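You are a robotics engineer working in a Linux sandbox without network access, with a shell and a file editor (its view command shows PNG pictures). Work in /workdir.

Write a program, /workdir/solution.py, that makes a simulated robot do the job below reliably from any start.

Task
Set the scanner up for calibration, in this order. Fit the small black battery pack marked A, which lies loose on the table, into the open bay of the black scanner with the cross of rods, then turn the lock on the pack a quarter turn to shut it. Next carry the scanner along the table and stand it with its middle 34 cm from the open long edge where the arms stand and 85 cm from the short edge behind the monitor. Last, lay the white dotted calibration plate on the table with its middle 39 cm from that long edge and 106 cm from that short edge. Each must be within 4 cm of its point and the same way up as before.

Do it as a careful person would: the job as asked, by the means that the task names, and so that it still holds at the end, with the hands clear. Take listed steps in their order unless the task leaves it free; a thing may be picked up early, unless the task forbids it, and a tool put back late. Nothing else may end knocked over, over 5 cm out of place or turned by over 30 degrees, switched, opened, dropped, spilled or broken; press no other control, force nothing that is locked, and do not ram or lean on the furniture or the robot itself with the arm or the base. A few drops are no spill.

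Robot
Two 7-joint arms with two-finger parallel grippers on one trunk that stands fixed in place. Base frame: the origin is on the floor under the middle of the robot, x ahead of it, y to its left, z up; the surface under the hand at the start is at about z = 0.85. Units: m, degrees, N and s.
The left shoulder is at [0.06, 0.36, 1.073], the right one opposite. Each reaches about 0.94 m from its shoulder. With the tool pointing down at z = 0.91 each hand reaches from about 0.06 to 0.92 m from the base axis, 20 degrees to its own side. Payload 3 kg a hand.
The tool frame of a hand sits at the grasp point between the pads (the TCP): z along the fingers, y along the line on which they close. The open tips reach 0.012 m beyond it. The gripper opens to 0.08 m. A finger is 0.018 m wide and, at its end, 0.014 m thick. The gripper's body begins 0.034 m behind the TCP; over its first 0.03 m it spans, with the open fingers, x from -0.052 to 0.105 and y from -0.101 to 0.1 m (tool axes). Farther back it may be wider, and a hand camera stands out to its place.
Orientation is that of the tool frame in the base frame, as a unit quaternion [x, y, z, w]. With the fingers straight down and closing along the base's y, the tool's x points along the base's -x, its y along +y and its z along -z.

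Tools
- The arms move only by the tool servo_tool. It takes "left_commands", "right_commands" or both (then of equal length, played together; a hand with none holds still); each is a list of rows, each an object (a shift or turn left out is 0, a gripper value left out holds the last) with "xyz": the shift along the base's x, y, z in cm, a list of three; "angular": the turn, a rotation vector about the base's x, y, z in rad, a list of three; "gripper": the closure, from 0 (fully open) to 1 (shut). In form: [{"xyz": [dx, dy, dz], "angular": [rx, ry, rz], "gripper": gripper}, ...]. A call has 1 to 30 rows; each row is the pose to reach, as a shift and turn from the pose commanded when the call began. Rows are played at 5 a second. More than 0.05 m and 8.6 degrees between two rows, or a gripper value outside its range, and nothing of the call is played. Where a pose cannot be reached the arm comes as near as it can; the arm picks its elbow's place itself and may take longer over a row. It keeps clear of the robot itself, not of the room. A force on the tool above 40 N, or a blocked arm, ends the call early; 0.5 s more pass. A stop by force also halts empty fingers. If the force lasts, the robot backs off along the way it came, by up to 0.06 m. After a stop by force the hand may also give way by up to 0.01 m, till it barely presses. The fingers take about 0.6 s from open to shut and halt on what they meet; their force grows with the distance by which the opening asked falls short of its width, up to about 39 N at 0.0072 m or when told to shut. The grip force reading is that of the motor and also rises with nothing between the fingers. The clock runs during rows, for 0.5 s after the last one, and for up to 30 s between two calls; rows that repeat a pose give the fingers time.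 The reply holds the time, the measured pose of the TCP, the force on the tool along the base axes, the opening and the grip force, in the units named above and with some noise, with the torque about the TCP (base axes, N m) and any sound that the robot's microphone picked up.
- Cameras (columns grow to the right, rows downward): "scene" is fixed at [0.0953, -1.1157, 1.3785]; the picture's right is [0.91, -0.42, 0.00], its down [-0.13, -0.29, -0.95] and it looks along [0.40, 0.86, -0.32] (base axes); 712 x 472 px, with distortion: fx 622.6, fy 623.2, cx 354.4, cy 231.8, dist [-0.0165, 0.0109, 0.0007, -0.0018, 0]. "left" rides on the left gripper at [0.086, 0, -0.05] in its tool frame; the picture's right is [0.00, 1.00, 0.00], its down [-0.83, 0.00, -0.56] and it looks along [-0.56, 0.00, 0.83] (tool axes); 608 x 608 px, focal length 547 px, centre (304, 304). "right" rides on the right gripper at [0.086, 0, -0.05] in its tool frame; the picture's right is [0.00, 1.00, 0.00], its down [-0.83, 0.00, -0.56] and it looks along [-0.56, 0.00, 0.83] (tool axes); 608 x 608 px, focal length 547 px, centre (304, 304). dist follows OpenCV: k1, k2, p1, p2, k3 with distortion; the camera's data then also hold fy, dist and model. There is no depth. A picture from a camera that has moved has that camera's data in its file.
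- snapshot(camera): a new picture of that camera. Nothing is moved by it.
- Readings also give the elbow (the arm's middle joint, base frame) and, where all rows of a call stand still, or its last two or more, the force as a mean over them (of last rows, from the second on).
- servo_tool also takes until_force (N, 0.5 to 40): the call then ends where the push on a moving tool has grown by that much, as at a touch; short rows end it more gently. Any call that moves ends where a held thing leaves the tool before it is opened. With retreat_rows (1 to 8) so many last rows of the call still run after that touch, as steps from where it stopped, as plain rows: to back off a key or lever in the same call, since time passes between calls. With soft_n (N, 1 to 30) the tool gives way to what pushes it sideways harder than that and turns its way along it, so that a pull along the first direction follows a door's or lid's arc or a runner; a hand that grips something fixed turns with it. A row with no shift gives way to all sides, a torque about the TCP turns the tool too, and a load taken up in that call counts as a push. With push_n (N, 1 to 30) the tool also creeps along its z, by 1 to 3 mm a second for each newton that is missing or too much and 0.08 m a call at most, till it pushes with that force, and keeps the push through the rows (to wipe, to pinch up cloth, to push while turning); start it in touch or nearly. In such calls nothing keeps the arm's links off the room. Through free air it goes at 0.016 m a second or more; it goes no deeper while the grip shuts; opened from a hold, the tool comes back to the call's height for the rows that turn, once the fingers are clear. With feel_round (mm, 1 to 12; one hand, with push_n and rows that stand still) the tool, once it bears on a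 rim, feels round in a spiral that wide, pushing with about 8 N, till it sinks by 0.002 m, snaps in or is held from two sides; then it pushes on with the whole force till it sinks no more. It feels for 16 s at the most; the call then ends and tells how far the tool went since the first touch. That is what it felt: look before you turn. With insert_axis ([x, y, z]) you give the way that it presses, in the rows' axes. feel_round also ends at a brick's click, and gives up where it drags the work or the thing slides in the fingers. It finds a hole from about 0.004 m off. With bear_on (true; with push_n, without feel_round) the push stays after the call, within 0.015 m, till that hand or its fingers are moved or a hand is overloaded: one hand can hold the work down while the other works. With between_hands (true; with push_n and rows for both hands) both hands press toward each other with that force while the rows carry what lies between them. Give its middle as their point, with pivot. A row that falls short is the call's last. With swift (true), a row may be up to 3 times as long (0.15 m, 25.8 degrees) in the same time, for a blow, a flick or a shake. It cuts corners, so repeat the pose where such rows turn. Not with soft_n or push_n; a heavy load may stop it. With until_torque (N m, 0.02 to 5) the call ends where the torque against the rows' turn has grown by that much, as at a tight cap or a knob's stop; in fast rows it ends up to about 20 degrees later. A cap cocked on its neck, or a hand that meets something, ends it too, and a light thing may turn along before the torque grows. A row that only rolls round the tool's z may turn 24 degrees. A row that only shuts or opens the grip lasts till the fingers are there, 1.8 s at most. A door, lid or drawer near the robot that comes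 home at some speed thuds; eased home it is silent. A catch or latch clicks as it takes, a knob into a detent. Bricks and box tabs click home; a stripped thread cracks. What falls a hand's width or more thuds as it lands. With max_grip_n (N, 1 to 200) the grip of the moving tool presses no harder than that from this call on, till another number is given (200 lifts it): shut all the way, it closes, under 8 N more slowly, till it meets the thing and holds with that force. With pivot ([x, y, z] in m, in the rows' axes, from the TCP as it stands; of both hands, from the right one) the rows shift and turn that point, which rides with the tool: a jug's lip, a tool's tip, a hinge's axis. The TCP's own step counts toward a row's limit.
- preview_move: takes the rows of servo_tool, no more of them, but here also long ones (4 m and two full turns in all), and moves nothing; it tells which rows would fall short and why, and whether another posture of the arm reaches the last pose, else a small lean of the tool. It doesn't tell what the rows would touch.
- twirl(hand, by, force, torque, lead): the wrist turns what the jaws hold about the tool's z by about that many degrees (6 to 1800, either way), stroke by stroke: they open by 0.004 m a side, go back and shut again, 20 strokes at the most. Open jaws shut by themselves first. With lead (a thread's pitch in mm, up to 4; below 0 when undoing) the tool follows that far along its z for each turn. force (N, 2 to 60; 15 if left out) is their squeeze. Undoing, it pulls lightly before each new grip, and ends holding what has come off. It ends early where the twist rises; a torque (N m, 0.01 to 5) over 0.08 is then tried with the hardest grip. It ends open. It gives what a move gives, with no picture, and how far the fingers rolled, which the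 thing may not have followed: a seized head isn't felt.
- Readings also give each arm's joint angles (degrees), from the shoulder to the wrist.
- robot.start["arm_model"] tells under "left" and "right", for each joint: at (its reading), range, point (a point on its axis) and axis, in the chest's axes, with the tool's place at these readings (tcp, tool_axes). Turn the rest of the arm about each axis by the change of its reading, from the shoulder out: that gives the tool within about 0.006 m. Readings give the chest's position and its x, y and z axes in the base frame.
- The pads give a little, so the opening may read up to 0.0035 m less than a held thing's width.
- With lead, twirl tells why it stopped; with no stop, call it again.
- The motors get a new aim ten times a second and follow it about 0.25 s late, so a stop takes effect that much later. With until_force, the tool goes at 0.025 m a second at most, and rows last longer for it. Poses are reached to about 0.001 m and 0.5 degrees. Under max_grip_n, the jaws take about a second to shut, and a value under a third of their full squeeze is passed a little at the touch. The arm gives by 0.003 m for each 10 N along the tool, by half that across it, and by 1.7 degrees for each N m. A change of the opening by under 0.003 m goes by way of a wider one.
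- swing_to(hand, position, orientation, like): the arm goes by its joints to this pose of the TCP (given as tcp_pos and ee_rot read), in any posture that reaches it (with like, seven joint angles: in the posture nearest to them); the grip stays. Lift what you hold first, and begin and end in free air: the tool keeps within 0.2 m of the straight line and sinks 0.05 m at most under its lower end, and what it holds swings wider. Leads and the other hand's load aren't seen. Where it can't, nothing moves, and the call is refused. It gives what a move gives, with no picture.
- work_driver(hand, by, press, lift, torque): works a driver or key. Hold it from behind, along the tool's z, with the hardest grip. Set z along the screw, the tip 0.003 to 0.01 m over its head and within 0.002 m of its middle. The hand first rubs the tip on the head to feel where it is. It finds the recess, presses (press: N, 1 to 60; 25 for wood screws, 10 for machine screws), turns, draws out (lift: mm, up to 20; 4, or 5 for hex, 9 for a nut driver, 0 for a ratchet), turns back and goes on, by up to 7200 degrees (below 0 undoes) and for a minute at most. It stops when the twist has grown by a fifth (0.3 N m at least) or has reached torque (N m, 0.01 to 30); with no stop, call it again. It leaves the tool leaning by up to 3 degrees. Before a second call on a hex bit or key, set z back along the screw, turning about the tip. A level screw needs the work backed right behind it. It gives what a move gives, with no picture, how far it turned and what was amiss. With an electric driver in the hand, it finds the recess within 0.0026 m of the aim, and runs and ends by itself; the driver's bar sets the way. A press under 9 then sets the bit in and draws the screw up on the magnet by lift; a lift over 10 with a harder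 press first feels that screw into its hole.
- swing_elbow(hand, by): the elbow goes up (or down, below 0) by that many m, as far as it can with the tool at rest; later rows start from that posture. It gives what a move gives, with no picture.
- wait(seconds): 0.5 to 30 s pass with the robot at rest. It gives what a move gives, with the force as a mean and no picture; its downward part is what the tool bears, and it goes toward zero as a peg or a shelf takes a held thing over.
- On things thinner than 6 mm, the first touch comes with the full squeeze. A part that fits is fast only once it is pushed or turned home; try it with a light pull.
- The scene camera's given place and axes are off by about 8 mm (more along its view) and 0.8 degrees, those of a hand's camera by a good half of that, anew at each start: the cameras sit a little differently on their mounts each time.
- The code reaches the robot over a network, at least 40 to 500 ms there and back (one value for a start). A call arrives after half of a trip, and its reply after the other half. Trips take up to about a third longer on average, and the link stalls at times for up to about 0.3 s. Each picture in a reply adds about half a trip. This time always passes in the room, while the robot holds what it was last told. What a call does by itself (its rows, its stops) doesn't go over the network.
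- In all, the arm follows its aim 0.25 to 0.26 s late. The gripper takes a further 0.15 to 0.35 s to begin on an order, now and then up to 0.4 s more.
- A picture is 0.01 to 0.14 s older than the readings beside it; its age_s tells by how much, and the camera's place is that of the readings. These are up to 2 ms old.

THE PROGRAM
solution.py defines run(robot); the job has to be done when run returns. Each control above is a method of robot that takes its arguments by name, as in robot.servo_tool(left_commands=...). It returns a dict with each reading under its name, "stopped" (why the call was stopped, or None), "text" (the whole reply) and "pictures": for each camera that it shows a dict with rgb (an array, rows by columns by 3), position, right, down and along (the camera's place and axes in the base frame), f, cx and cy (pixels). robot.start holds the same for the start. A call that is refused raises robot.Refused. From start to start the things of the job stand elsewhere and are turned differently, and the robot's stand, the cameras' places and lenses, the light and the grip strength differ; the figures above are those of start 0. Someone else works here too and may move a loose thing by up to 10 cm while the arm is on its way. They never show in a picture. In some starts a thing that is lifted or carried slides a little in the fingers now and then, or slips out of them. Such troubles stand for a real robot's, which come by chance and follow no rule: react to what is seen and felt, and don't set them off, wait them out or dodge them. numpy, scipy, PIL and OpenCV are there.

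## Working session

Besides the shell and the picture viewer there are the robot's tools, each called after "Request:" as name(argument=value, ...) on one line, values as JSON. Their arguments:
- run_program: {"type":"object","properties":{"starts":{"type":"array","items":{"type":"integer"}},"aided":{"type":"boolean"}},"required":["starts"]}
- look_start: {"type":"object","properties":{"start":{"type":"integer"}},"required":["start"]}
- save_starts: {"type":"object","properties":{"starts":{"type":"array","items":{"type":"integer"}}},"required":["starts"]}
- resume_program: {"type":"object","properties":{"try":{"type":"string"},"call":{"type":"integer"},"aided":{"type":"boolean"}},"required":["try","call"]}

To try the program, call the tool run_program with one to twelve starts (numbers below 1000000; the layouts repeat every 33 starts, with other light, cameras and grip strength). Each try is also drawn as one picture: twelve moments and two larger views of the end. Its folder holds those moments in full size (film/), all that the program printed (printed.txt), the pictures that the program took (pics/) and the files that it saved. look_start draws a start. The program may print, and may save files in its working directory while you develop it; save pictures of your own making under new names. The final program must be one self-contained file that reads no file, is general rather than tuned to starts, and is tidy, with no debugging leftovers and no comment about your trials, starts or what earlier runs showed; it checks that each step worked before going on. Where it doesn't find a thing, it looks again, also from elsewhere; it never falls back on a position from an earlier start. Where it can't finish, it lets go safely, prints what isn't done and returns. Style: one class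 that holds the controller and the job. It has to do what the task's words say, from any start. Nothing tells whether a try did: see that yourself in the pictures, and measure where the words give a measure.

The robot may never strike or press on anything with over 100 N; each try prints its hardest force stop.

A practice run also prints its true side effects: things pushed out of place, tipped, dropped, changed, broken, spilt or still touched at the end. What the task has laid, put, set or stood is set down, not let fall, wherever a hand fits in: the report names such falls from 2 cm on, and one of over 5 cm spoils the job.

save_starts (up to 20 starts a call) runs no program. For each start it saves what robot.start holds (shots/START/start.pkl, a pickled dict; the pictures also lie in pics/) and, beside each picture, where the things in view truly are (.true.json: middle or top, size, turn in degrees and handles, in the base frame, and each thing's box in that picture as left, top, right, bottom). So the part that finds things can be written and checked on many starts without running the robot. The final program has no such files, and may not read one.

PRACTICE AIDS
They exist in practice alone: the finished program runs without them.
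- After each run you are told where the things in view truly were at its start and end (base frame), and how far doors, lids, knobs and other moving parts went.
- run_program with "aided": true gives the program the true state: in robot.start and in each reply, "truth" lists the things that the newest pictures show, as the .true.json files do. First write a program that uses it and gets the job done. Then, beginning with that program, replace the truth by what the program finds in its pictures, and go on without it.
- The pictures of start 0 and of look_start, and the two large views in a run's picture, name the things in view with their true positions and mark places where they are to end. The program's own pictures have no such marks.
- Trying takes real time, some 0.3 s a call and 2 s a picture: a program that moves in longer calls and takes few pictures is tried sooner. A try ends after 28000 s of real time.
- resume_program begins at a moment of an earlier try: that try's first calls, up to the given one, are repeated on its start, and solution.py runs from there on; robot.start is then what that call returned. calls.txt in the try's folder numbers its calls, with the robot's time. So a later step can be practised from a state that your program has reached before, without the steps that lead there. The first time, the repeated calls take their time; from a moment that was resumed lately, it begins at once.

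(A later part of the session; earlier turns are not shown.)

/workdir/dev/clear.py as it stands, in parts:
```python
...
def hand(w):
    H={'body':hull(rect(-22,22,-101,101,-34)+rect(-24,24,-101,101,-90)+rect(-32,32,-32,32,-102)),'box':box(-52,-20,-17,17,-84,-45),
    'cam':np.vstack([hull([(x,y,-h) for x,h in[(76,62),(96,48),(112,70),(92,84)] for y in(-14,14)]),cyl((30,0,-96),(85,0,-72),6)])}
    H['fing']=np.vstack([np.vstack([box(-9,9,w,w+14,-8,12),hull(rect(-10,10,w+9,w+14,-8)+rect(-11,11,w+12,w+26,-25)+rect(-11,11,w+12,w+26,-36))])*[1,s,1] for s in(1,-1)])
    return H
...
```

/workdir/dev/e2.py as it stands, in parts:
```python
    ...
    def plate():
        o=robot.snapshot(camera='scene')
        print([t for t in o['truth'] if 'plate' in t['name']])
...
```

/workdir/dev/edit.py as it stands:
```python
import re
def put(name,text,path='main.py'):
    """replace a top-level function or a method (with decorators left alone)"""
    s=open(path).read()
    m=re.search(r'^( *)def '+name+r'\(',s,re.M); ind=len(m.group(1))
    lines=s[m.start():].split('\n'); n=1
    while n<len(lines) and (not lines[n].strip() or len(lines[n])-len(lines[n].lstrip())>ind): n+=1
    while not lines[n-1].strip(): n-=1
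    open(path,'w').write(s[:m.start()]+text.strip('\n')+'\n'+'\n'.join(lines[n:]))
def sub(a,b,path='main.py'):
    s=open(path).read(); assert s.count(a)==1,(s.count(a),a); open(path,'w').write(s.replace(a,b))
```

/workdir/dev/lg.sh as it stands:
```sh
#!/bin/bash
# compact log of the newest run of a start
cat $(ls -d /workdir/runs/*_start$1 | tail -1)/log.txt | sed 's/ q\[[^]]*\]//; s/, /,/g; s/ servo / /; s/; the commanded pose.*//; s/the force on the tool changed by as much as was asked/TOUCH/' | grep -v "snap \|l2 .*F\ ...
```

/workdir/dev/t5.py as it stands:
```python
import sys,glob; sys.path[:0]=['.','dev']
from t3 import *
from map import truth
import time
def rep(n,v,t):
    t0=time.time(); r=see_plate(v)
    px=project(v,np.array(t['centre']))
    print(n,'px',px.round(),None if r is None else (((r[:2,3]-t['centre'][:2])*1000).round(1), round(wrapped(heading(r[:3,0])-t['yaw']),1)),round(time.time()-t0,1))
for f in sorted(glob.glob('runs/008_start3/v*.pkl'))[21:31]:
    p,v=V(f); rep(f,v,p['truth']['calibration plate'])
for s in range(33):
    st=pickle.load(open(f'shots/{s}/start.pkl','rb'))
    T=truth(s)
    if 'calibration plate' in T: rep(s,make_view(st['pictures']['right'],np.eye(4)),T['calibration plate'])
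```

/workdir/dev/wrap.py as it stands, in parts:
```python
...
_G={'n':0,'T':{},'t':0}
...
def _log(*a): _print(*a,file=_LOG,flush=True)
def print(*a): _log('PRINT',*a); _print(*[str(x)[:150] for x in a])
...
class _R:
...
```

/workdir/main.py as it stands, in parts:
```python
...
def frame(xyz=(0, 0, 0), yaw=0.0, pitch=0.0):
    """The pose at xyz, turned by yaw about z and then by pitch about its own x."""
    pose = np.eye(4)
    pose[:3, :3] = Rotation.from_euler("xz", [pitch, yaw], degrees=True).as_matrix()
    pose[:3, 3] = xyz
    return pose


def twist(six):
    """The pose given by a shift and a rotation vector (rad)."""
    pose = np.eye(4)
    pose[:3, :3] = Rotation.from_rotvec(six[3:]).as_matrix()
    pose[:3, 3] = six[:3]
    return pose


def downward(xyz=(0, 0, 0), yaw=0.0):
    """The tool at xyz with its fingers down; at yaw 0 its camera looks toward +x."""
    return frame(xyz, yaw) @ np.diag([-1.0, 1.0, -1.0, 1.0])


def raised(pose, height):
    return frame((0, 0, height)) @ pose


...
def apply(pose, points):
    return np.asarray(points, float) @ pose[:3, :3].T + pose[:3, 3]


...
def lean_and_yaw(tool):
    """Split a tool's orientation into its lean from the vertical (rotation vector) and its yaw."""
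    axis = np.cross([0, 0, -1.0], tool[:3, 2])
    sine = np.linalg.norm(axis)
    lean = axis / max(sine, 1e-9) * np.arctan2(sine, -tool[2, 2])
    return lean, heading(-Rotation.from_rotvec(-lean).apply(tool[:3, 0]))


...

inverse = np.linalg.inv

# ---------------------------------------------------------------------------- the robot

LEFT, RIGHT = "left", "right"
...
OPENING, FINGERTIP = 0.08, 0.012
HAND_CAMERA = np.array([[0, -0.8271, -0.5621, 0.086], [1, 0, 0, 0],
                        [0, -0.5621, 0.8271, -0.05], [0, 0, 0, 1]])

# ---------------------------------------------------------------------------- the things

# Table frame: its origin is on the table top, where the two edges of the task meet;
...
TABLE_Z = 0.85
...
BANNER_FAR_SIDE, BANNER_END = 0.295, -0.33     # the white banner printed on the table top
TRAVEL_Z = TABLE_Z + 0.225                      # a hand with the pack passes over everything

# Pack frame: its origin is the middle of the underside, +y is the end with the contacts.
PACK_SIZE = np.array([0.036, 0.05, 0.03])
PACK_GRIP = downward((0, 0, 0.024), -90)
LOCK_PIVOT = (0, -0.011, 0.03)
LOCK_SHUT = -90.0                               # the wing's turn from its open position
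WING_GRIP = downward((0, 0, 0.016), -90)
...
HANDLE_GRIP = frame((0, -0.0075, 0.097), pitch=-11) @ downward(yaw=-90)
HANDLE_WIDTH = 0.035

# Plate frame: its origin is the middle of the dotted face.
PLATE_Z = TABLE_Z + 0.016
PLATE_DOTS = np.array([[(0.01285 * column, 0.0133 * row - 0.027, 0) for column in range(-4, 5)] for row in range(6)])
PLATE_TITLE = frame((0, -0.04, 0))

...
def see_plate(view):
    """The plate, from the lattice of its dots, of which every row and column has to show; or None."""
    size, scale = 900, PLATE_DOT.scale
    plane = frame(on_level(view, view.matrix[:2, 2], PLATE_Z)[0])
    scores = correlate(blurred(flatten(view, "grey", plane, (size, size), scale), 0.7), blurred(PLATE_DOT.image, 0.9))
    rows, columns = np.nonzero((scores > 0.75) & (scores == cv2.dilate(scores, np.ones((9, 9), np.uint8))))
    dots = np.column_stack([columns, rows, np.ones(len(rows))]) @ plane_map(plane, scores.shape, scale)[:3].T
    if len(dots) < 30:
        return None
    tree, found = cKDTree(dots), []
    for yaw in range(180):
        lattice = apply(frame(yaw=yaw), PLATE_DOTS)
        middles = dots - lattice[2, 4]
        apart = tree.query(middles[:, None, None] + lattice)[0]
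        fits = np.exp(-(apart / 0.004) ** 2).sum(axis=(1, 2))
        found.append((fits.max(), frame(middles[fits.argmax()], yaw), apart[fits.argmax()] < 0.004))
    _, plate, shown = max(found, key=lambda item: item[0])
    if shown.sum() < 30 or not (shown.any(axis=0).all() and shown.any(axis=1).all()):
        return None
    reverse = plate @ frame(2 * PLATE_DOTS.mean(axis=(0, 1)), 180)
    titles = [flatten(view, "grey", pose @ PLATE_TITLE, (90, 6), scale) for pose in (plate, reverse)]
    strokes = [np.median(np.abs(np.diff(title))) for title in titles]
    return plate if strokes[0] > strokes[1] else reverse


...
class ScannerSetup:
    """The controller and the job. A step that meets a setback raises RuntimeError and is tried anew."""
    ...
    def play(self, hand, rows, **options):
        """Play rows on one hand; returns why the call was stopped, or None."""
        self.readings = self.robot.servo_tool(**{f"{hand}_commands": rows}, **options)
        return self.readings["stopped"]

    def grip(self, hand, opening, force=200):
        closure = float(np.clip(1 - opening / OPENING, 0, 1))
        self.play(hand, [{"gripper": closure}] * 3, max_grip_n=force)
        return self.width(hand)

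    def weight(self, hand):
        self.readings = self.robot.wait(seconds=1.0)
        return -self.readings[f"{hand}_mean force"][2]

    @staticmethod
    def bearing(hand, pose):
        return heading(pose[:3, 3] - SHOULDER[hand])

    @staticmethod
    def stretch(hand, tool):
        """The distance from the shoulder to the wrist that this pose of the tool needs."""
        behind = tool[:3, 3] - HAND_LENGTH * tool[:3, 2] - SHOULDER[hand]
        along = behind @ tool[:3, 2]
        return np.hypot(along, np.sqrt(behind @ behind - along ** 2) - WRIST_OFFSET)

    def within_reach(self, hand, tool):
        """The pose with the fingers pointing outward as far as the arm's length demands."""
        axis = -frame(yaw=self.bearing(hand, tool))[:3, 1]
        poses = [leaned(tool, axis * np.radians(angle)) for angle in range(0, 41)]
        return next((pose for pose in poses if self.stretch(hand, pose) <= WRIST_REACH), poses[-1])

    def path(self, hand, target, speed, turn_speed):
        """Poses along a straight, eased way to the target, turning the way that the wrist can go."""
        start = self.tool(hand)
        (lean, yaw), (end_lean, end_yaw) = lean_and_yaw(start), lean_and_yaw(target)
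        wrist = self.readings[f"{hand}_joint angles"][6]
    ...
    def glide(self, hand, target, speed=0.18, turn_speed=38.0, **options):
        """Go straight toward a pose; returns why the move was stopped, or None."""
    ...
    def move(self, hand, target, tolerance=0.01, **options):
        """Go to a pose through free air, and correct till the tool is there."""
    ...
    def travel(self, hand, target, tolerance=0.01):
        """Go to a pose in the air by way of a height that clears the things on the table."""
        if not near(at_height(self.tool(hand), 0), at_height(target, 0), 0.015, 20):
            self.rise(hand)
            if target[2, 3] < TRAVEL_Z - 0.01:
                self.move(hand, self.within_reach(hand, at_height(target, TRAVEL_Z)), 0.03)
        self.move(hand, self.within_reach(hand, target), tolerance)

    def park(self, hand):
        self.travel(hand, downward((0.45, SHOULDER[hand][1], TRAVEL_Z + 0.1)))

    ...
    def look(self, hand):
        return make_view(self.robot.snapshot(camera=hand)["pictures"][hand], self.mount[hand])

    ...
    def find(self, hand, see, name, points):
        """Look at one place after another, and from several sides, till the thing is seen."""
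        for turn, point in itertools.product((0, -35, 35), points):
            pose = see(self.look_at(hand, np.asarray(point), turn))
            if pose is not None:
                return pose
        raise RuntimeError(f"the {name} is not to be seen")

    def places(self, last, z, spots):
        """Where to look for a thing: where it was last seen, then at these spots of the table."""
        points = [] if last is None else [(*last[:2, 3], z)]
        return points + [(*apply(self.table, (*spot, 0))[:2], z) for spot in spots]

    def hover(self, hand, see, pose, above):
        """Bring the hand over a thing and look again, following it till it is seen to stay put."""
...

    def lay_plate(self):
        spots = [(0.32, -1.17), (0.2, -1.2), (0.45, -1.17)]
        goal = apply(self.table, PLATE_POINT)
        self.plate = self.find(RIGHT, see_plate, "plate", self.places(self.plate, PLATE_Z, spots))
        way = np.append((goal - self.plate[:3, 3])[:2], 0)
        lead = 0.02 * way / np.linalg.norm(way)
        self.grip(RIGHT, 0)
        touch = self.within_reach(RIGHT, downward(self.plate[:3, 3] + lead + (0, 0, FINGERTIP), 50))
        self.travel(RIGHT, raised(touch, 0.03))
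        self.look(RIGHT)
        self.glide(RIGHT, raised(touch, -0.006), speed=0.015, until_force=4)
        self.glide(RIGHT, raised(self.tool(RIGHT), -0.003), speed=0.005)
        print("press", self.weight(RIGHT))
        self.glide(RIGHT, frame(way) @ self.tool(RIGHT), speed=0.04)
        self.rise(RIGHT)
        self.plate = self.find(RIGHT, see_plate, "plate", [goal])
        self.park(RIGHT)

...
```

View /workdir/pics/a.png

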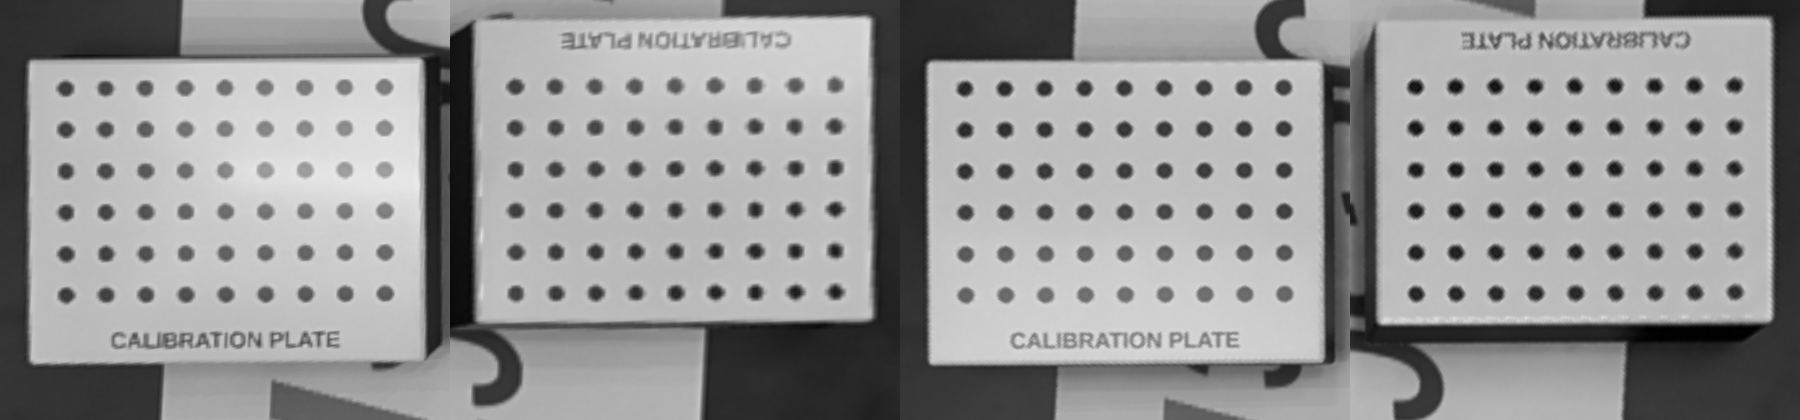

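```bash
cd /workdir && cat > /tmp/e.py <<'EOF'
import sys,re; sys.path.insert(0,'dev')
from edit import *
sub('frame((0, -0.04, 0))','frame((0, -0.043, 0))')
sub('(0.01285 * column, 0.0133 * row - 0.027, 0)','(0.0131 * column, 0.0135 * row - 0.027, 0)')
sub('(90, 6), scale)','(90, 5), scale)')
sub('''[0, -0.5621, 0.8271, -0.05], [0, 0, 0, 1]])
''','''[0, -0.5621, 0.8271, -0.05], [0, 0, 0, 1]])
HAND_OUTLINE = np.array([*itertools.product((-0.023, 0.023), np.linspace(-0.101, 0.101, 9), (-0.034, -0.09)),
                         *itertools.product((-0.052, 0.076, 0.112), (-0.018, 0.018), (-0.045, -0.085))])
''')
sub('''inverse = np.linalg.inv
''','''def clearance(points, blocks):
    """The least distance from the points to blocks that stand on the table."""
    return min(np.linalg.norm(np.maximum(np.abs(apply(inverse(pose), points)) - (width / 2, length / 2, height), 0),
                              axis=1).min() for pose, (width, length, height) in blocks)


def placed(blocks, origin):
    return [(origin @ pose, size) for pose, size in blocks]


inverse = np.linalg.inv
''')
sub('''passes over everything
''','''passes over everything
FIXTURES = [(frame((0.58, -0.805, 0), -2), (0.132, 0.704, 0.045)),      # the rail's flanges
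            (frame((0.58, -0.805, 0), -2), (0.09, 0.704, 0.137)),       # the rail
            (frame((0.42, -1.5, 0)), (0.26, 0.3, 0.07)),                # the console
            (frame((0.62, -1.34, 0)), (0.14, 0.12, 0.25)),              # the height gauge
            (frame((0.25, -0.09, 0)), (0.37, 0.11, 0.67))]              # the monitor
''')
sub('''HANDLE_WIDTH = 0.035
''','''HANDLE_WIDTH = 0.035
SCANNER_BULK = [(frame((0, 0.018, 0)), (0.08, 0.128, 0.15)), (frame((0, -0.063, 0)), (0.176, 0.02, 0.102)),
                (frame((0, -0.063, 0)), (0.02, 0.02, 0.18))]
''')
put('look_at','''
    @staticmethod
    def viewpoint(point, yaw, height=0.33, lean=0.0):
        """The tool's pose that has the point in the middle of a picture from so high over the table."""
        tool = downward(yaw=yaw) @ twist([0, 0, 0, 0, np.radians(lean), 0])
        camera = tool @ HAND_CAMERA
        distance = (point[2] - TABLE_Z - height - camera[2, 3]) / camera[2, 2]
        return frame(point - camera[:3, 3] - distance * camera[:3, 2]) @ tool

    def look_at(self, hand, point, *angles):
        self.travel(hand, self.viewpoint(np.asarray(point), *angles), 0.03)
        self.play(hand, [{}] * 2)
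        return self.look(hand)
''')
put('lay_plate','''
    def plan_slide(self):
        """Where the fingertips press on the plate and where they take it, with room for the hand."""
        middle = self.plate[:3, 3]
        way = np.append((apply(self.table, PLATE_POINT) - middle)[:2], 0)
        contact = middle + 0.025 * way / np.linalg.norm(way) + (0, 0, FINGERTIP)
        blocks = placed(FIXTURES, self.table) + placed(SCANNER_BULK, self.scanner)
        plans = []
        for share, yaw in itertools.product((1, 0.6), range(-90, 181, 15)):
            tool = self.within_reach(RIGHT, downward(contact, yaw))
            poses = [frame(way * part) @ tool for part in np.linspace(0, share, 12)]
            room = clearance(np.vstack([apply(pose, HAND_OUTLINE) for pose in poses]), blocks)
            plans.append((min(room, 0.03) + 0.02 * share - 2e-5 * abs(yaw), poses[0], poses[-1]))
        return max(plans, key=lambda plan: plan[0])[1:]

    def slide_plate(self):
        self.grip(RIGHT, PW)
        yaw = lean_and_yaw(self.plan_slide()[0])[1]
        self.plate, _ = self.hover(RIGHT, see_plate, self.plate, lambda plate: self.viewpoint(plate[:3, 3], yaw, 0.23))
        begin, end = self.plan_slide()
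        self.move(RIGHT, self.within_reach(RIGHT, raised(begin, 0.14)), 0.03)
        self.move(RIGHT, raised(begin, 0.02), speed=0.1)
        if not self.glide(RIGHT, raised(begin, -0.007), speed=0.015, until_force=4):
            raise RuntimeError("the fingers found no plate")
        sunk = self.tool(RIGHT)[2, 3] - begin[2, 3]
        if PN:
            self.play(RIGHT, [{}] * 5, push_n=PN)
            sunk = self.tool(RIGHT)[2, 3] - begin[2, 3]
            self.glide(RIGHT, raised(end, sunk), speed=0.04, push_n=PN)
        else:
            self.glide(RIGHT, raised(begin, sunk - 0.003), speed=0.005)
            self.glide(RIGHT, raised(end, sunk), speed=0.04)
        self.move(RIGHT, raised(self.tool(RIGHT), 0.03), speed=0.05)

    def lay_plate(self):
        spots = [(0.32, -1.17), (0.2, -1.2), (0.45, -1.17), (0.25, -1.0), (0.25, -1.35)]
        for _ in range(5):
            self.plate = self.find(RIGHT, see_plate, "plate", self.places(self.plate, PLATE_Z, spots))
            if np.linalg.norm((self.plate[:3, 3] - apply(self.table, PLATE_POINT))[:2]) < 0.018:
                return self.park(RIGHT)
            self.slide_plate()
            self.plate = self.tool(RIGHT)
        raise RuntimeError("the plate does not come to its point")
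''')
sub("inverse = np.linalg.inv\n","inverse = np.linalg.inv\nPW, PN = 0, 0\n")
EOF
python /tmp/e.py; python dev/t5.py | grep -c "180"; sed -n 150,162p runs/008_start3/log.txt | cut -c1-150; sed -n 88,93p runs/008_start3/calls.txt | cut -c1-150
cat > dev/only.py <<'EOF'

def run(robot):
    job=_G['job']=ScannerSetup(_R(robot)); job.table=frame((.39,.83,.85)); job.scanner=frame((.722,-.018,.85),60)
    global PW,PN,PLATE_POINT
    for PW,PN,PLATE_POINT in [(0,0,(.39,-1.06,0)),(0,12,(.2,-1.2,0)),(0.02,0,(.39,-1.06,0)),(0.02,12,(.2,-1.2,0))]:
        print('----',PW,PN)
        try: job.lay_plate()
        except RuntimeError as e: print(e)
EOF
cat main.py dev/wrap.py dev/only.py > solution.py
```

```text
0
      TRUE battery pack [0.679, 0.007, 0.971] 58.0 0
#86 t=177.9 servo l5 [0.7266, -0.0199, 1.008] y-29.8 l10.7 F[-1.1, -0.2, -0.2] Tz0.03 w0.0582 q[33, 38, -4, 76, 3, 56, -2] {'until_force': 8} 
#87 t=180.0 servo l6 [0.7287, -0.0203, 1.0753] y-29.8 l10.7 F[0.3, -0.8, 0.2] Tz-0.02 w0.0582 q[33, 36, -4, 69, 3, 64, -1]  
#88 t=181.9 servo l5 [0.6781, 0.0069, 1.0736] y-29.5 l0.3 F[0.1, 0.3, 0.5] Tz0.01 w0.0582 q[33, 30, -4, 75, 2, 74, -1]  
#89 snap left
   SEE see_pack [0.6788 0.0071 0.97  ] yaw 58.5 tilt 0.0 err [-0.2  0.1 -1. ] 0.5 (0.3s)
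   SEE see_loaded_scanner [ 0.7223 -0.0177  0.939 ] yaw 60.1 tilt 0.0 err [0.3 0.3 0. ] 0.1 (0.3s)
#90 t=187.0 servo l16 [0.4496, 0.3604, 1.1756] y-0.0 l0.1 F[-0.7, -0.4, -0.3] Tz0.01 w0.0582 q[20, -32, -16, 133, -8, 78, 8]  
#91 t=189.1 servo r6 [0.5394, -0.3373, 1.1805] y-0.0 l0.0 F[0.0, 0.7, 0.2] Tz0.03 w0.0798 q[6, -15, -3, 119, -1, 76, 3]  
#92 t=190.4 servo r2 [0.5393, -0.3373, 1.1806] y-0.0 l0.0 F[0.06, -0.17, -0.02] Tz-0.02 w0.0798 q[6, -15, -3, 119, -1, 76, 3]  
#93 snap right
   SEE see_plate None (0.3s)
#94 t=193.6 servo r7 [0.4224, -0.3668, 1.1792] y-0.0 l0.0 F[-0.5, -0.1, 0.7] Tz-0.01 w0.0798 q[4, -36, -4, 137, -2, 79, 1]  
88 181.9 s servo_tool
89 182.3 s snapshot
90 187.0 s servo_tool
91 189.1 s servo_tool
92 190.4 s servo_tool
93 190.8 s snapshot
```

Request:
resume_program(try="008_start3", call=90, aided=true)

```text
start 3: the program ran to its end; ended at 426 s after 110 calls; force stops 1, the hardest at 40 N; side effects: none; picture: runs/009_start3/film.png
truly, at the start (base frame, m): laser scanner middle [0.703, 0.417, 0.939], turned 92.0 degrees; scanner battery lock middle [0.6, 0.089, 0.885], turned to 90.0 degrees (shut 0.0, open 90.0); scanning table middle top [0.775, -0.07, 0.85], turned 0.0 degrees; calibration plate middle [0.658, -0.249, 0.858], turned -177.0 degrees; scanning table near end top [0.78, -0.23, 0.85], turned 0.0 degrees; battery pack middle [0.6, 0.1, 0.865], turned 0.0 degrees; upright monitor middle [0.64, 0.711, 1.185], turned 0.0 degrees
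truly, at the end (base frame, m): laser scanner middle [0.722, -0.018, 0.939], turned 60.0 degrees; scanner battery lock middle [0.688, 0.002, 0.992], turned to 0.0 degrees (shut 0.0, open 90.0); scanning table middle top [0.775, -0.07, 0.85], turned 0.0 degrees; calibration plate middle [0.584, -0.371, 0.858], turned -177.0 degrees; scanning table near end top [0.78, -0.23, 0.85], turned 0.0 degrees; upright monitor middle [0.64, 0.711, 1.185], turned 0.0 degrees; scan button middle [0.722, -0.55, 0.904], slid to -0.0 (shut 0.0, open 0.003)
truly, parts that move: scanner battery lock turns from 0 (shut) to 90 (open) degrees: 90 at the start, -0 to 90 on the way, 0 at the end; scan button slides from 0 (shut) to 3 (open) mm: -0 at the start, -0 to -0 on the way, -0 at the end; mode dial turns from -55 (shut) to 55 (open) degrees: -55 at the start, -55 to -55 on the way, -55 at the end; gauge plunger slides from 0 (shut) to 28 (open) mm: -0 at the start, -0 to -0 on the way, -0 at the end; clear button slides from 0 (shut) to 3 (open) mm: -0 at the start, -0 to -0 on the way, -0 at the end; print button slides from 0 (shut) to 3 (open) mm: -0 at the start, -0 to -0 on the way, -0 at the end; cell top drawer slides from 0 (shut) to 400 (open) mm: 0 at the start, 0 to 0 on the way, 0 at the end
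---- 0 0
---- 0 12
---- 0.02 0
---- 0.02 12
```

```bash
cd /workdir && bash dev/lg.sh 3 | grep -v "scanner\|battery" | cut -c1-170
```

```text
      TRUE lock 0.0
      TRUE scanning table middle [0.775,-0.07,0.85] 0.0 None
      TRUE calibration plate [0.658,-0.249,0.858] -177.0 0
PRINT ---- 0 0
#1 t=189.1 r6 [0.5478,-0.3392,1.1811] y-0.0 l0.0 F[-0.2,-0.1,-0.5] Tz-0.01 w0.0798  
   SEE see_plate [ 0.661  -0.2443  0.858 ] yaw -177.0 tilt 0.0 err [3.  4.7 0. ] 0.0 (0.1s)
#4 t=193.2 r3 [0.5476,-0.3394,1.1812] y-0.0 l0.0 F[0.01,-0.21,0.06] Tz-0.02 w0.0 {'max_grip_n': 200} 
#5 t=195.9 r9 [0.5948,-0.3104,1.0787] y44.9 l0.0 F[-0.4,-0.2,-0.2] Tz-0.01 w0.0  
   SEE see_plate [ 0.6574 -0.2449  0.858 ] yaw -177.0 tilt 0.0 err [-0.6  4.1  0. ] 0.0 (0.2s)
#7 t=199.0 r7 [0.6816,-0.2415,1.0167] y44.8 l0.0 F[0.0,-0.1,-0.4] Tz0.01 w0.0  
#8 t=201.7 r9 [0.6854,-0.2424,0.8994] y45.3 l0.1 F[0.1,-0.2,0.6] Tz0.0 w0.0  
#9 t=204.5 r13 [0.6812,-0.2417,0.8784] y45.3 l0.1 F[0.1,-0.5,0.5] Tz-0.01 w0.0 {'until_force': 4} ["stopped in row 10 (right hand): TOUCH
#10 t=206.8 r7 [0.6821,-0.2428,0.8781] y44.8 l0.0 F[-1.1,0.8,2.6] Tz-0.03 w0.0  
#11 t=210.3 r13 [0.7548,-0.2323,0.8783] y44.8 l0.2 F[-3.3,-0.9,4.5] Tz-0.02 w0.0  
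      TRUE calibration plate [0.693,-0.243,0.858] -177.0 0
#12 t=212.6 r7 [0.7564,-0.2331,0.907] y44.8 l0.4 F[0.0,0.0,0.4] Tz0.0 w0.0  
#13 t=215.5 r10 [0.757,-0.2328,1.076] y44.8 l0.4 F[0.3,0.0,-0.3] Tz0.0 w0.0  
#14 t=218.2 r9 [0.5926,-0.2335,1.1769] y0.1 l0.3 F[-0.5,0.2,-0.6] Tz-0.01 w0.0  
   SEE see_plate [ 0.6958 -0.2405  0.858 ] yaw -177.0 tilt 0.0 err [2.8 2.5 0. ] 0.0 (0.2s)
#17 t=221.6 r3 [0.5928,-0.2336,1.1766] y0.2 l0.2 F[-0.04,-0.03,0.0] Tz0.02 w0.0 {'max_grip_n': 200} 
#18 t=224.8 r11 [0.6522,-0.3228,1.0832] y60.3 l0.2 F[-0.3,0.2,-0.5] Tz-0.01 w0.0  
   SEE see_plate [ 0.6909 -0.2402  0.858 ] yaw -177.0 tilt 0.0 err [-2.1  2.8  0. ] 0.0 (0.2s)
#20 t=227.8 r7 [0.7148,-0.2361,1.0164] y59.7 l0.2 F[-0.4,-0.1,0.5] Tz0.02 w0.0  
#21 t=230.6 r9 [0.716,-0.237,0.8993] y60.2 l0.5 F[0.4,-0.2,-0.1] Tz0.04 w0.0  
#22 t=233.5 r13 [0.7154,-0.238,0.8782] y60.1 l0.2 F[-0.2,0.1,1.0] Tz-0.03 w0.0 {'until_force': 4} ["stopped in row 11 (right hand): TOUCH
#23 t=235.8 r7 [0.7153,-0.2379,0.8782] y59.6 l0.1 F[-0.9,-2.6,5.6] Tz-0.01 w0.0  
#24 t=238.7 r10 [0.7687,-0.2291,0.8785] y60.3 l0.0 F[-3.0,0.5,6.9] Tz-0.01 w0.0  
      TRUE calibration plate [0.747,-0.235,0.858] -176.0 0
#25 t=241.0 r7 [0.7698,-0.2293,0.9046] y60.1 l0.0 F[-0.4,0.5,0.5] Tz-0.01 w0.0  
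#26 t=244.2 r11 [0.7687,-0.2299,1.0761] y60.1 l0.0 F[0.4,0.2,0.8] Tz-0.02 w0.0  
#27 t=247.3 r11 [0.611,-0.2287,1.1781] y-0.0 l0.2 F[-0.5,-0.2,-0.8] Tz0.01 w0.0  
   SEE see_plate [ 0.7503 -0.2313  0.858 ] yaw -176.0 tilt 0.0 err [3.3 3.7 0. ] -0.0 (0.2s)
#30 t=250.8 r3 [0.6112,-0.2288,1.178] y-0.0 l0.2 F[-0.05,-0.11,-0.02] Tz0.0 w0.0 {'max_grip_n': 200} 
#31 t=253.1 r7 [0.6568,-0.2069,1.0812] y-14.9 l0.2 F[0.2,-0.8,-0.1] Tz-0.02 w0.0  
   SEE see_plate [ 0.7519 -0.2326  0.858 ] yaw -177.0 tilt 0.0 err [4.9 2.4 0. ] -1.0 (0.2s)
#33 t=256.2 r7 [0.7778,-0.2303,1.018] y-14.9 l0.1 F[-0.2,-0.6,0.2] Tz0.0 w0.0  
#34 t=259.1 r10 [0.7766,-0.2306,0.8986] y-14.9 l0.1 F[0.0,-0.6,-0.2] Tz0.02 w0.0  
#35 t=262.1 r13 [0.7772,-0.2307,0.8783] y-14.9 l0.1 F[0.0,0.0,-0.1] Tz0.03 w0.0 {'until_force': 4} ["stopped in row 11 (right hand): TOUCH
#36 t=264.4 r7 [0.7771,-0.2306,0.8783] y-14.9 l0.3 F[0.6,-1.8,4.7] Tz0.02 w0.0  
#37 t=266.6 r7 [0.8043,-0.2268,0.8783] y-14.9 l0.4 F[-1.4,-0.9,6.0] Tz0.07 w0.0  
      TRUE calibration plate [0.771,-0.231,0.858] -177.0 0
#38 t=268.9 r7 [0.8043,-0.2266,0.906] y-15.1 l0.5 F[-1.3,0.0,0.0] Tz0.0 w0.0  
#39 t=272.1 r11 [0.8049,-0.2273,1.0748] y-15.1 l0.5 F[-0.2,-0.8,0.1] Tz-0.01 w0.0  
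#40 t=274.7 r9 [0.6424,-0.2251,1.1792] y-0.3 l0.1 F[-0.3,-0.3,0.3] Tz0.0 w0.0  
   SEE see_plate [ 0.7742 -0.2277  0.858 ] yaw -177.0 tilt 0.0 err [3.2 3.3 0. ] 0.0 (0.1s)
#43 t=279.6 r10 [0.4482,-0.3603,1.1761] y0.2 l0.3 F[0.3,-1.3,0.4] Tz-0.03 w0.0  
PRINT ---- 0 12
#44 t=282.2 r9 [0.615,-0.2281,1.1808] y0.1 l0.4 F[-0.4,-0.8,0.1] Tz0.0 w0.0  
   SEE see_plate [ 0.7753 -0.2274  0.858 ] yaw -177.0 tilt 0.0 err [4.3 3.6 0. ] 0.0 (0.2s)
#47 t=285.8 r3 [0.6149,-0.2283,1.1808] y0.1 l0.4 F[-0.06,0.07,0.19] Tz0.05 w0.0 {'max_grip_n': 200} 
#48 t=288.1 r7 [0.6938,-0.1808,1.0801] y-29.8 l0.2 F[-0.7,0.1,-0.6] Tz-0.02 w0.0  
   SEE see_plate [ 0.7765 -0.2304  0.858 ] yaw -177.0 tilt 0.0 err [5.5 0.6 0. ] 0.0 (0.1s)
#50 t=291.2 r7 [0.7568,-0.2471,1.0174] y-30.3 l0.3 F[0.0,-0.7,0.8] Tz-0.05 w0.0  
#51 t=293.9 r9 [0.7564,-0.2436,0.8957] y-30.3 l0.3 F[1.1,0.2,-0.4] Tz0.01 w0.0  
#52 t=296.7 r12 [0.7564,-0.2458,0.8783] y-29.8 l0.3 F[0.2,-1.3,1.0] Tz0.0 w0.0 {'until_force': 4} ["stopped in row 10 (right hand): TOUCH
      TRUE calibration plate [0.772,-0.231,0.858] -177.0 0
#53 t=298.6 r5 [0.7564,-0.2457,0.8782] y-29.8 l0.0 F[-5.08,-1.07,10.62] Tz0.01 w0.0 {'push_n': 12} 
#54 t=303.9 r22 [0.6291,-0.3414,0.8783] y-29.7 l0.2 F[3.9,3.5,12.2] Tz-0.04 w0.0 {'push_n': 12} 
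      TRUE calibration plate [0.644,-0.326,0.858] -177.0 0
#55 t=307.1 r11 [0.5699,-0.3853,0.8781] y-30.0 l0.0 F[3.7,4.1,11.6] Tz-0.02 w0.0 {'push_n': 12} 
      TRUE calibration plate [0.585,-0.37,0.858] -177.0 0
#56 t=309.4 r7 [0.5665,-0.3873,0.9003] y-30.3 l0.3 F[-0.2,0.4,-0.2] Tz0.0 w0.0  
      TRUE calibration plate [0.583,-0.372,0.858] -177.0 0
#57 t=312.4 r11 [0.5675,-0.3866,1.0767] y-30.3 l0.4 F[0.9,-0.6,-0.7] Tz-0.03 w0.0  
#58 t=315.1 r9 [0.4037,-0.3885,1.1797] y0.1 l0.2 F[0.9,-0.8,0.2] Tz0.02 w0.0  
   SEE see_plate [ 0.5874 -0.3683  0.858 ] yaw -177.0 tilt 0.0 err [4.4 3.7 0. ] 0.0 (0.2s)
#61 t=319.2 r5 [0.4502,-0.3597,1.1772] y0.1 l0.1 F[0.5,-0.5,-0.3] Tz-0.03 w0.0  
PRINT ---- 0.02 0
#62 t=320.9 r4 [0.4255,-0.3686,1.1783] y-0.2 l0.3 F[0.9,1.0,0.9] Tz0.04 w0.0  
   SEE see_plate [ 0.5869 -0.368   0.858 ] yaw -177.0 tilt 0.0 err [3.9 4.  0. ] 0.0 (0.2s)
#65 t=324.9 r3 [0.4256,-0.3686,1.1784] y-0.2 l0.3 F[-0.16,-0.23,0.16] Tz0.02 w0.0199 {'max_grip_n': 200} 
#66 t=327.2 r7 [0.5033,-0.3215,1.0781] y-30.1 l0.4 F[-0.7,0.5,0.0] Tz-0.03 w0.0199  
   SEE see_plate [ 0.5889 -0.3715  0.858 ] yaw -177.0 tilt 0.0 err [5.9 0.5 0. ] 0.0 (0.2s)
#68 t=330.3 r7 [0.6112,-0.3558,1.0194] y-30.0 l0.3 F[0.5,-0.1,0.2] Tz0.04 w0.0199  
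#69 t=333.2 r10 [0.6094,-0.3551,0.8978] y-30.0 l0.3 F[0.1,-0.1,-0.2] Tz0.01 w0.0199  
#70 t=336.0 r12 [0.6101,-0.3581,0.8784] y-30.1 l0.4 F[-1.0,0.0,0.4] Tz0.0 w0.0199 {'until_force': 4} ["stopped in row 10 (right hand): TOUCH
#71 t=338.3 r7 [0.6098,-0.3568,0.8785] y-29.8 l0.5 F[2.2,-3.2,5.1] Tz-0.01 w0.0202  
      TRUE calibration plate [0.583,-0.371,0.858] -177.0 0
#72 t=343.6 r22 [0.7425,-0.2575,0.8782] y-29.7 l0.2 F[-3.6,-3.8,9.7] Tz-0.05 w0.0197  
      TRUE calibration plate [0.713,-0.275,0.858] -177.0 0
#73 t=346.4 r11 [0.7913,-0.2203,0.8782] y-30.3 l0.4 F[0.1,-0.6,2.3] Tz-0.01 w0.0199  ['stops so far: 1,the hardest at 40 N','stopped in row 10 (right hand): the force on 
      TRUE calibration plate [0.754,-0.245,0.858] -178.0 0
#74 t=348.6 r7 [0.7913,-0.2201,0.9085] y-30.3 l0.4 F[0.5,-0.7,0.3] Tz-0.02 w0.0198  ['stops so far: 1,the hardest at 40 N']
#75 t=351.5 r10 [0.7903,-0.2204,1.0743] y-30.3 l0.4 F[-0.4,-0.7,-0.1] Tz-0.02 w0.0198  ['stops so far: 1,the hardest at 40 N']
#76 t=354.2 r9 [0.6312,-0.22,1.1798] y-0.1 l0.3 F[-0.2,-0.5,-0.4] Tz0.0 w0.0198  ['stops so far: 1,the hardest at 40 N']
   SEE see_plate [ 0.7571 -0.2424  0.858 ] yaw -178.0 tilt 0.0 err [3.1 2.6 0. ] -0.0 (0.2s)
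#79 t=357.7 r3 [0.6314,-0.2199,1.1797] y-0.1 l0.3 F[0.16,-0.06,0.13] Tz-0.02 w0.0198 {'max_grip_n': 200} ['stops so far: 1,the hardest at 40 N']
#80 t=359.8 r6 [0.6644,-0.2168,1.0817] y-14.6 l0.3 F[-0.1,0.3,-0.1] Tz0.01 w0.0198  ['stops so far: 1,the hardest at 40 N']
   SEE see_plate [ 0.7591 -0.2441  0.858 ] yaw -178.0 tilt 0.0 err [5.1 0.9 0. ] -0.0 (0.2s)
#82 t=362.8 r7 [0.7808,-0.2317,1.0176] y-15.1 l0.3 F[0.6,0.1,0.7] Tz-0.03 w0.0198  ['stops so far: 1,the hardest at 40 N']
#83 t=365.5 r9 [0.7812,-0.2306,0.8976] y-15.1 l0.4 F[0.3,-0.2,1.0] Tz0.01 w0.0198  ['stops so far: 1,the hardest at 40 N']
#84 t=368.3 r12 [0.781,-0.2308,0.8781] y-15.1 l0.4 F[-0.3,-1.0,0.3] Tz0.0 w0.0198 {'until_force': 4} ['stops so far: 1,the hardest at 40 N',"stopped in row 10 (right hand
#85 t=370.6 r7 [0.7806,-0.2295,0.8781] y-15.1 l0.2 F[2.1,1.1,4.7] Tz0.01 w0.0199  ['stops so far: 1,the hardest at 40 N']
#86 t=372.9 r7 [0.7997,-0.2159,0.8783] y-15.2 l0.0 F[-3.1,-2.5,8.4] Tz-0.05 w0.0202  ['stops so far: 1,the hardest at 40 N']
      TRUE calibration plate [0.768,-0.236,0.858] -177.0 0
#87 t=375.1 r7 [0.7995,-0.2148,0.9057] y-15.1 l0.3 F[1.0,0.2,-0.5] Tz0.03 w0.0198  ['stops so far: 1,the hardest at 40 N']
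      TRUE calibration plate [0.768,-0.236,0.858] -176.0 0
#88 t=378.2 r11 [0.7975,-0.216,1.074] y-15.1 l0.3 F[0.9,0.2,0.6] Tz0.02 w0.0198  ['stops so far: 1,the hardest at 40 N']
#89 t=381.0 r9 [0.6386,-0.2154,1.1813] y-0.0 l0.3 F[0.9,0.3,-1.0] Tz0.03 w0.0198  ['stops so far: 1,the hardest at 40 N']
   SEE see_plate [ 0.7705 -0.2333  0.858 ] yaw -176.0 tilt 0.0 err [2.5 2.7 0. ] -0.0 (0.1s)
#92 t=386.0 r10 [0.4502,-0.3577,1.1735] y0.1 l0.2 F[0.3,-0.6,-0.4] Tz0.04 w0.0198  ['stops so far: 1,the hardest at 40 N']
PRINT ---- 0.02 12
#93 t=388.8 r9 [0.6104,-0.2345,1.1798] y0.1 l0.2 F[-0.4,-0.2,0.1] Tz-0.02 w0.0198  ['stops so far: 1,the hardest at 40 N']
   SEE see_plate [ 0.7712 -0.2329  0.858 ] yaw -176.0 tilt 0.0 err [3.2 3.1 0. ] -0.0 (0.2s)
#96 t=392.2 r3 [0.6103,-0.2347,1.1799] y0.1 l0.2 F[-0.13,-0.07,0.04] Tz0.01 w0.0198 {'max_grip_n': 200} ['stops so far: 1,the hardest at 40 N']
#97 t=394.5 r7 [0.6894,-0.1858,1.0817] y-30.2 l0.3 F[-0.5,-0.5,-0.3] Tz0.01 w0.0198  ['stops so far: 1,the hardest at 40 N']
   SEE see_plate [ 0.7725 -0.2354  0.858 ] yaw -176.0 tilt 0.0 err [4.5 0.6 0. ] -0.0 (0.2s)
#99 t=397.7 r7 [0.7517,-0.2502,1.0168] y-30.1 l0.3 F[0.1,0.0,0.9] Tz-0.01 w0.0198  ['stops so far: 1,the hardest at 40 N']
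#100 t=400.3 r9 [0.7537,-0.2498,0.8964] y-30.0 l0.3 F[-0.1,0.3,0.3] Tz0.0 w0.0198  ['stops so far: 1,the hardest at 40 N']
#101 t=403.2 r12 [0.7528,-0.2501,0.8781] y-30.1 l0.2 F[0.9,0.2,0.9] Tz-0.04 w0.0198 {'until_force': 4} ['stops so far: 1,the hardest at 40 N',"stopped in row 10 (right ha
#102 t=405.1 r5 [0.7526,-0.25,0.878] y-29.8 l0.1 F[-3.27,0.24,10.43] Tz-0.01 w0.0206 {'push_n': 12} ['stops so far: 1,the hardest at 40 N']
#103 t=410.3 r22 [0.6234,-0.3465,0.8785] y-29.8 l0.4 F[3.5,3.6,11.9] Tz-0.02 w0.0195 {'push_n': 12} ['stops so far: 1,the hardest at 40 N']
      TRUE calibration plate [0.639,-0.332,0.858] -177.0 0
#104 t=413.3 r10 [0.5687,-0.3861,0.8782] y-30.1 l0.0 F[2.1,0.5,11.7] Tz0.0 w0.0196 {'push_n': 12} ['stops so far: 1,the hardest at 40 N']
      TRUE calibration plate [0.585,-0.371,0.858] -177.0 0
#105 t=415.6 r7 [0.5666,-0.3864,0.9023] y-30.1 l0.4 F[0.0,0.4,0.2] Tz0.0 w0.0201  ['stops so far: 1,the hardest at 40 N']
      TRUE calibration plate [0.584,-0.371,0.858] -177.0 0
#106 t=418.6 r11 [0.5655,-0.3863,1.0747] y-30.1 l0.4 F[-0.2,-0.8,0.9] Tz-0.03 w0.0201  ['stops so far: 1,the hardest at 40 N']
#107 t=421.4 r9 [0.4069,-0.3847,1.1801] y-0.2 l0.1 F[-0.5,0.2,0.1] Tz-0.01 w0.0201  ['stops so far: 1,the hardest at 40 N']
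   SEE see_plate [ 0.5884 -0.3675  0.858 ] yaw -177.0 tilt 0.0 err [4.4 3.5 0. ] 0.0 (0.2s)
#110 t=425.3 r5 [0.4497,-0.3598,1.1751] y0.2 l0.2 F[-0.3,-0.2,-0.3] Tz-0.03 w0.0201  ['stops so far: 1,the hardest at 40 N']
```

```bash
cd /workdir && cat > dev/only.py <<'EOF'

def run(robot):
    job=_G['job']=ScannerSetup(_R(robot))
    job.move(LEFT,downward((.65,.4,1.0),10))
    o=job.tool(LEFT)[:3,3].copy(); c=np.zeros(3)
    def step(d,n=1,**k):
        nonlocal c
        d=np.array(d,float); c=c+d
        job.play(LEFT,[{'xyz':(d/10*(i+1)/n).tolist()} for i in range(n)],**k)
        _log('STEP',d,n,k,np.round((job.tool(LEFT)[:3,3]-o)*1000-c,1),np.round(lean_and_yaw(job.tool(LEFT))[1],2),job.readings['left_joint angles'])
    for i in range(6): step((.3,0,0))
    for i in range(6): step((-.3,0,0))
    for i in range(4): step((0,.5,0))
    for i in range(4): step((0,-.5,0))
    for i in range(3): step((0,0,-10),4); step((0,0,-10),4); step((0,0,20),4)
    for i in range(3): step((0,0,-10),8,until_force=5); step((0,0,-10),8,until_force=5); step((0,0,20),4)
    for i in range(4): step((.5,.5,-5),4)
EOF
cat main.py dev/wrap.py dev/only.py > solution.py
```

```text
(no output)
```

Request:
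resume_program(try="008_start3", call=90, aided=true)

```text
start 3: the program ran to its end; ended at 254 s after 43 calls; force stops 0; side effects: none; picture: runs/010_start3/film.png
truly, at the start (base frame, m): laser scanner middle [0.703, 0.417, 0.939], turned 92.0 degrees; scanner battery lock middle [0.6, 0.089, 0.885], turned to 90.0 degrees (shut 0.0, open 90.0); scanning table middle top [0.775, -0.07, 0.85], turned 0.0 degrees; calibration plate middle [0.658, -0.249, 0.858], turned -177.0 degrees; scanning table near end top [0.78, -0.23, 0.85], turned 0.0 degrees; battery pack middle [0.6, 0.1, 0.865], turned 0.0 degrees; upright monitor middle [0.64, 0.711, 1.185], turned 0.0 degrees
truly, at the end (base frame, m): laser scanner middle [0.722, -0.018, 0.939], turned 60.0 degrees; scanner battery lock middle [0.688, 0.002, 0.992], turned to 0.0 degrees (shut 0.0, open 90.0); scanning table middle top [0.775, -0.07, 0.85], turned 0.0 degrees; calibration plate middle [0.658, -0.249, 0.858], turned -177.0 degrees; scanning table near end top [0.78, -0.23, 0.85], turned 0.0 degrees; upright monitor middle [0.64, 0.711, 1.185], turned 0.0 degrees; battery pack middle [0.679, 0.007, 0.971], turned 58.0 degrees; scan button middle [0.722, -0.55, 0.904], slid to -0.0 (shut 0.0, open 0.003)
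truly, parts that move: scanner battery lock turns from 0 (shut) to 90 (open) degrees: 90 at the start, 0 to 90 on the way, 0 at the end; scan button slides from 0 (shut) to 3 (open) mm: -0 at the start, -0 to -0 on the way, -0 at the end
```

```bash
cd /workdir && grep STEP $(ls -d runs/*_start3 | tail -1)/log.txt
```

```text
STEP [0.3 0.  0. ] 1 {} [-0.4 -0.1  1.3] 9.98 [16.8, 12.8, -21.7, 113.8, 5.6, 54.6, 2.4]
STEP [0.3 0.  0. ] 1 {} [-0.7 -0.1  1.2] 9.98 [16.8, 12.8, -21.7, 113.8, 5.6, 54.6, 2.4]
STEP [0.3 0.  0. ] 1 {} [-1.  -0.1  1.2] 9.98 [16.8, 12.8, -21.7, 113.8, 5.6, 54.6, 2.3]
STEP [0.3 0.  0. ] 1 {} [-1.3 -0.1  1.2] 9.98 [16.8, 12.8, -21.7, 113.8, 5.6, 54.6, 2.3]
STEP [0.3 0.  0. ] 1 {} [-0.9  0.3  1.1] 9.98 [16.8, 13.0, -21.7, 113.5, 5.6, 54.7, 2.3]
STEP [0.3 0.  0. ] 1 {} [-2.  -0.2  1.3] 9.98 [16.8, 12.8, -21.7, 113.8, 5.6, 54.6, 2.4]
STEP [-0.3  0.   0. ] 1 {} [-1.5 -1.2  1.4] 9.98 [16.9, 12.9, -21.6, 113.7, 5.6, 54.7, 2.5]
STEP [-0.3  0.   0. ] 1 {} [-0.2  0.   0.9] 9.98 [16.8, 13.0, -21.6, 113.5, 5.6, 54.7, 2.3]
STEP [-0.3  0.   0. ] 1 {} [0.1 0.2 1. ] 9.98 [16.7, 13.0, -21.7, 113.5, 5.6, 54.7, 2.3]
STEP [-0.3  0.   0. ] 1 {} [0.2 0.  0. ] 9.98 [16.7, 13.1, -21.6, 113.6, 5.7, 54.6, 2.3]
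STEP [-0.3  0.   0. ] 1 {} [-0.5 -0.3  0.1] 9.98 [16.8, 12.9, -21.6, 113.8, 5.6, 54.5, 2.3]
STEP [-0.3  0.   0. ] 1 {} [-0.2 -0.3  1.1] 9.98 [16.8, 12.9, -21.6, 113.8, 5.6, 54.6, 2.4]
STEP [0.  0.5 0. ] 1 {} [-0.2 -0.8  1.1] 9.98 [16.8, 12.9, -21.6, 113.8, 5.6, 54.6, 2.4]
STEP [0.  0.5 0. ] 1 {} [-0.4 -0.4  1.2] 9.98 [16.7, 12.8, -21.7, 113.8, 5.6, 54.6, 2.3]
STEP [0.  0.5 0. ] 1 {} [-0.8  0.2  1. ] 9.98 [16.7, 12.8, -21.7, 113.8, 5.6, 54.6, 2.2]
STEP [0.  0.5 0. ] 1 {} [-1.   0.5  1.7] 9.98 [16.6, 12.7, -21.7, 113.9, 5.5, 54.6, 2.1]
STEP [ 0.  -0.5  0. ] 1 {} [-1.5 -0.7  1.4] 9.98 [16.7, 12.6, -21.7, 114.1, 5.5, 54.6, 2.3]
STEP [ 0.  -0.5  0. ] 1 {} [-1.2  0.1  1.1] 9.98 [16.7, 12.7, -21.7, 114.0, 5.5, 54.6, 2.3]
STEP [ 0.  -0.5  0. ] 1 {} [-1.  -0.6  1.3] 9.98 [16.8, 12.7, -21.6, 113.9, 5.5, 54.6, 2.4]
STEP [ 0.  -0.5  0. ] 1 {} [-1.   0.   1.3] 9.98 [16.8, 12.7, -21.6, 113.9, 5.5, 54.6, 2.4]
STEP [  0.   0. -10.] 4 {} [-0.6 -1.3  1.3] 9.98 [16.7, 13.5, -21.4, 114.4, 5.9, 53.4, 2.3]
STEP [  0.   0. -10.] 4 {} [-0.6 -1.3  1.5] 9.98 [16.5, 14.3, -21.2, 115.0, 6.3, 52.1, 2.0]
STEP [ 0.  0. 20.] 4 {} [-2.1 -0.8  2.3] 9.98 [16.6, 12.4, -21.4, 114.2, 5.3, 54.6, 2.6]
STEP [  0.   0. -10.] 4 {} [-0.8  0.3  1.3] 9.98 [16.4, 13.5, -21.2, 114.4, 5.8, 53.4, 2.2]
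STEP [  0.   0. -10.] 4 {} [-0.7  0.3  1.3] 9.98 [16.2, 14.3, -21.0, 114.9, 6.2, 52.1, 1.9]
STEP [ 0.  0. 20.] 4 {} [-0.8  0.1  1.9] 9.98 [16.3, 12.6, -21.2, 113.9, 5.3, 54.7, 2.5]
STEP [  0.   0. -10.] 4 {} [-0.6 -0.1  2.1] 9.98 [16.2, 13.5, -21.0, 114.4, 5.8, 53.4, 2.2]
STEP [  0.   0. -10.] 4 {} [-0.6 -0.6  1.6] 9.98 [16.1, 14.2, -20.8, 114.9, 6.1, 52.1, 2.0]
STEP [ 0.  0. 20.] 4 {} [-0.9 -1.   2.2] 9.98 [16.2, 12.6, -20.9, 113.9, 5.2, 54.7, 2.7]
STEP [  0.   0. -10.] 8 {'until_force': 5} [-1.7 -0.8  2.1] 9.98 [16.1, 13.2, -20.8, 114.7, 5.6, 53.4, 2.4]
STEP [  0.   0. -10.] 8 {'until_force': 5} [-1.5 -0.8  1.6] 9.98 [15.9, 14.1, -20.6, 115.2, 6.0, 52.0, 2.1]
STEP [ 0.  0. 20.] 4 {} [-1.5 -0.6  1.3] 9.98 [16.0, 12.6, -20.7, 114.0, 5.2, 54.6, 2.6]
STEP [  0.   0. -10.] 8 {'until_force': 5} [-1.3 -0.3  1.3] 9.98 [15.8, 13.4, -20.6, 114.6, 5.6, 53.3, 2.3]
STEP [  0.   0. -10.] 8 {'until_force': 5} [-0.7 -1.3  0.6] 9.98 [15.7, 14.3, -20.3, 115.0, 6.0, 52.0, 2.2]
STEP [ 0.  0. 20.] 4 {} [-0.7 -1.   1.2] 9.98 [15.8, 12.6, -20.5, 113.9, 5.2, 54.6, 2.7]
STEP [  0.   0. -10.] 8 {'until_force': 5} [-0.3 -0.9  2. ] 9.98 [15.6, 13.4, -20.3, 114.3, 5.5, 53.4, 2.4]
STEP [  0.   0. -10.] 8 {'until_force': 5} [-0.8  0.8  0.5] 9.98 [15.3, 14.3, -20.2, 115.0, 6.0, 52.0, 2.0]
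STEP [ 0.  0. 20.] 4 {} [-0.9 -0.4  0.5] 9.98 [15.5, 12.7, -20.3, 114.0, 5.1, 54.5, 2.7]
STEP [ 0.5  0.5 -5. ] 4 {} [-1.2 -0.9  1.8] 9.98 [15.5, 13.0, -20.2, 114.2, 5.3, 54.0, 2.6]
STEP [ 0.5  0.5 -5. ] 4 {} [-0.3 -1.1  0.6] 9.98 [15.3, 13.7, -20.1, 114.2, 5.6, 53.4, 2.3]
STEP [ 0.5  0.5 -5. ] 4 {} [-1.4 -0.3  1. ] 9.98 [18.4, 14.3, -23.5, 114.5, 6.9, 52.8, 1.3]
STEP [ 0.5  0.5 -5. ] 4 {} [-1.6 -0.9  0.1] 9.98 [18.3, 14.8, -23.3, 114.7, 7.2, 52.1, 1.2]
```

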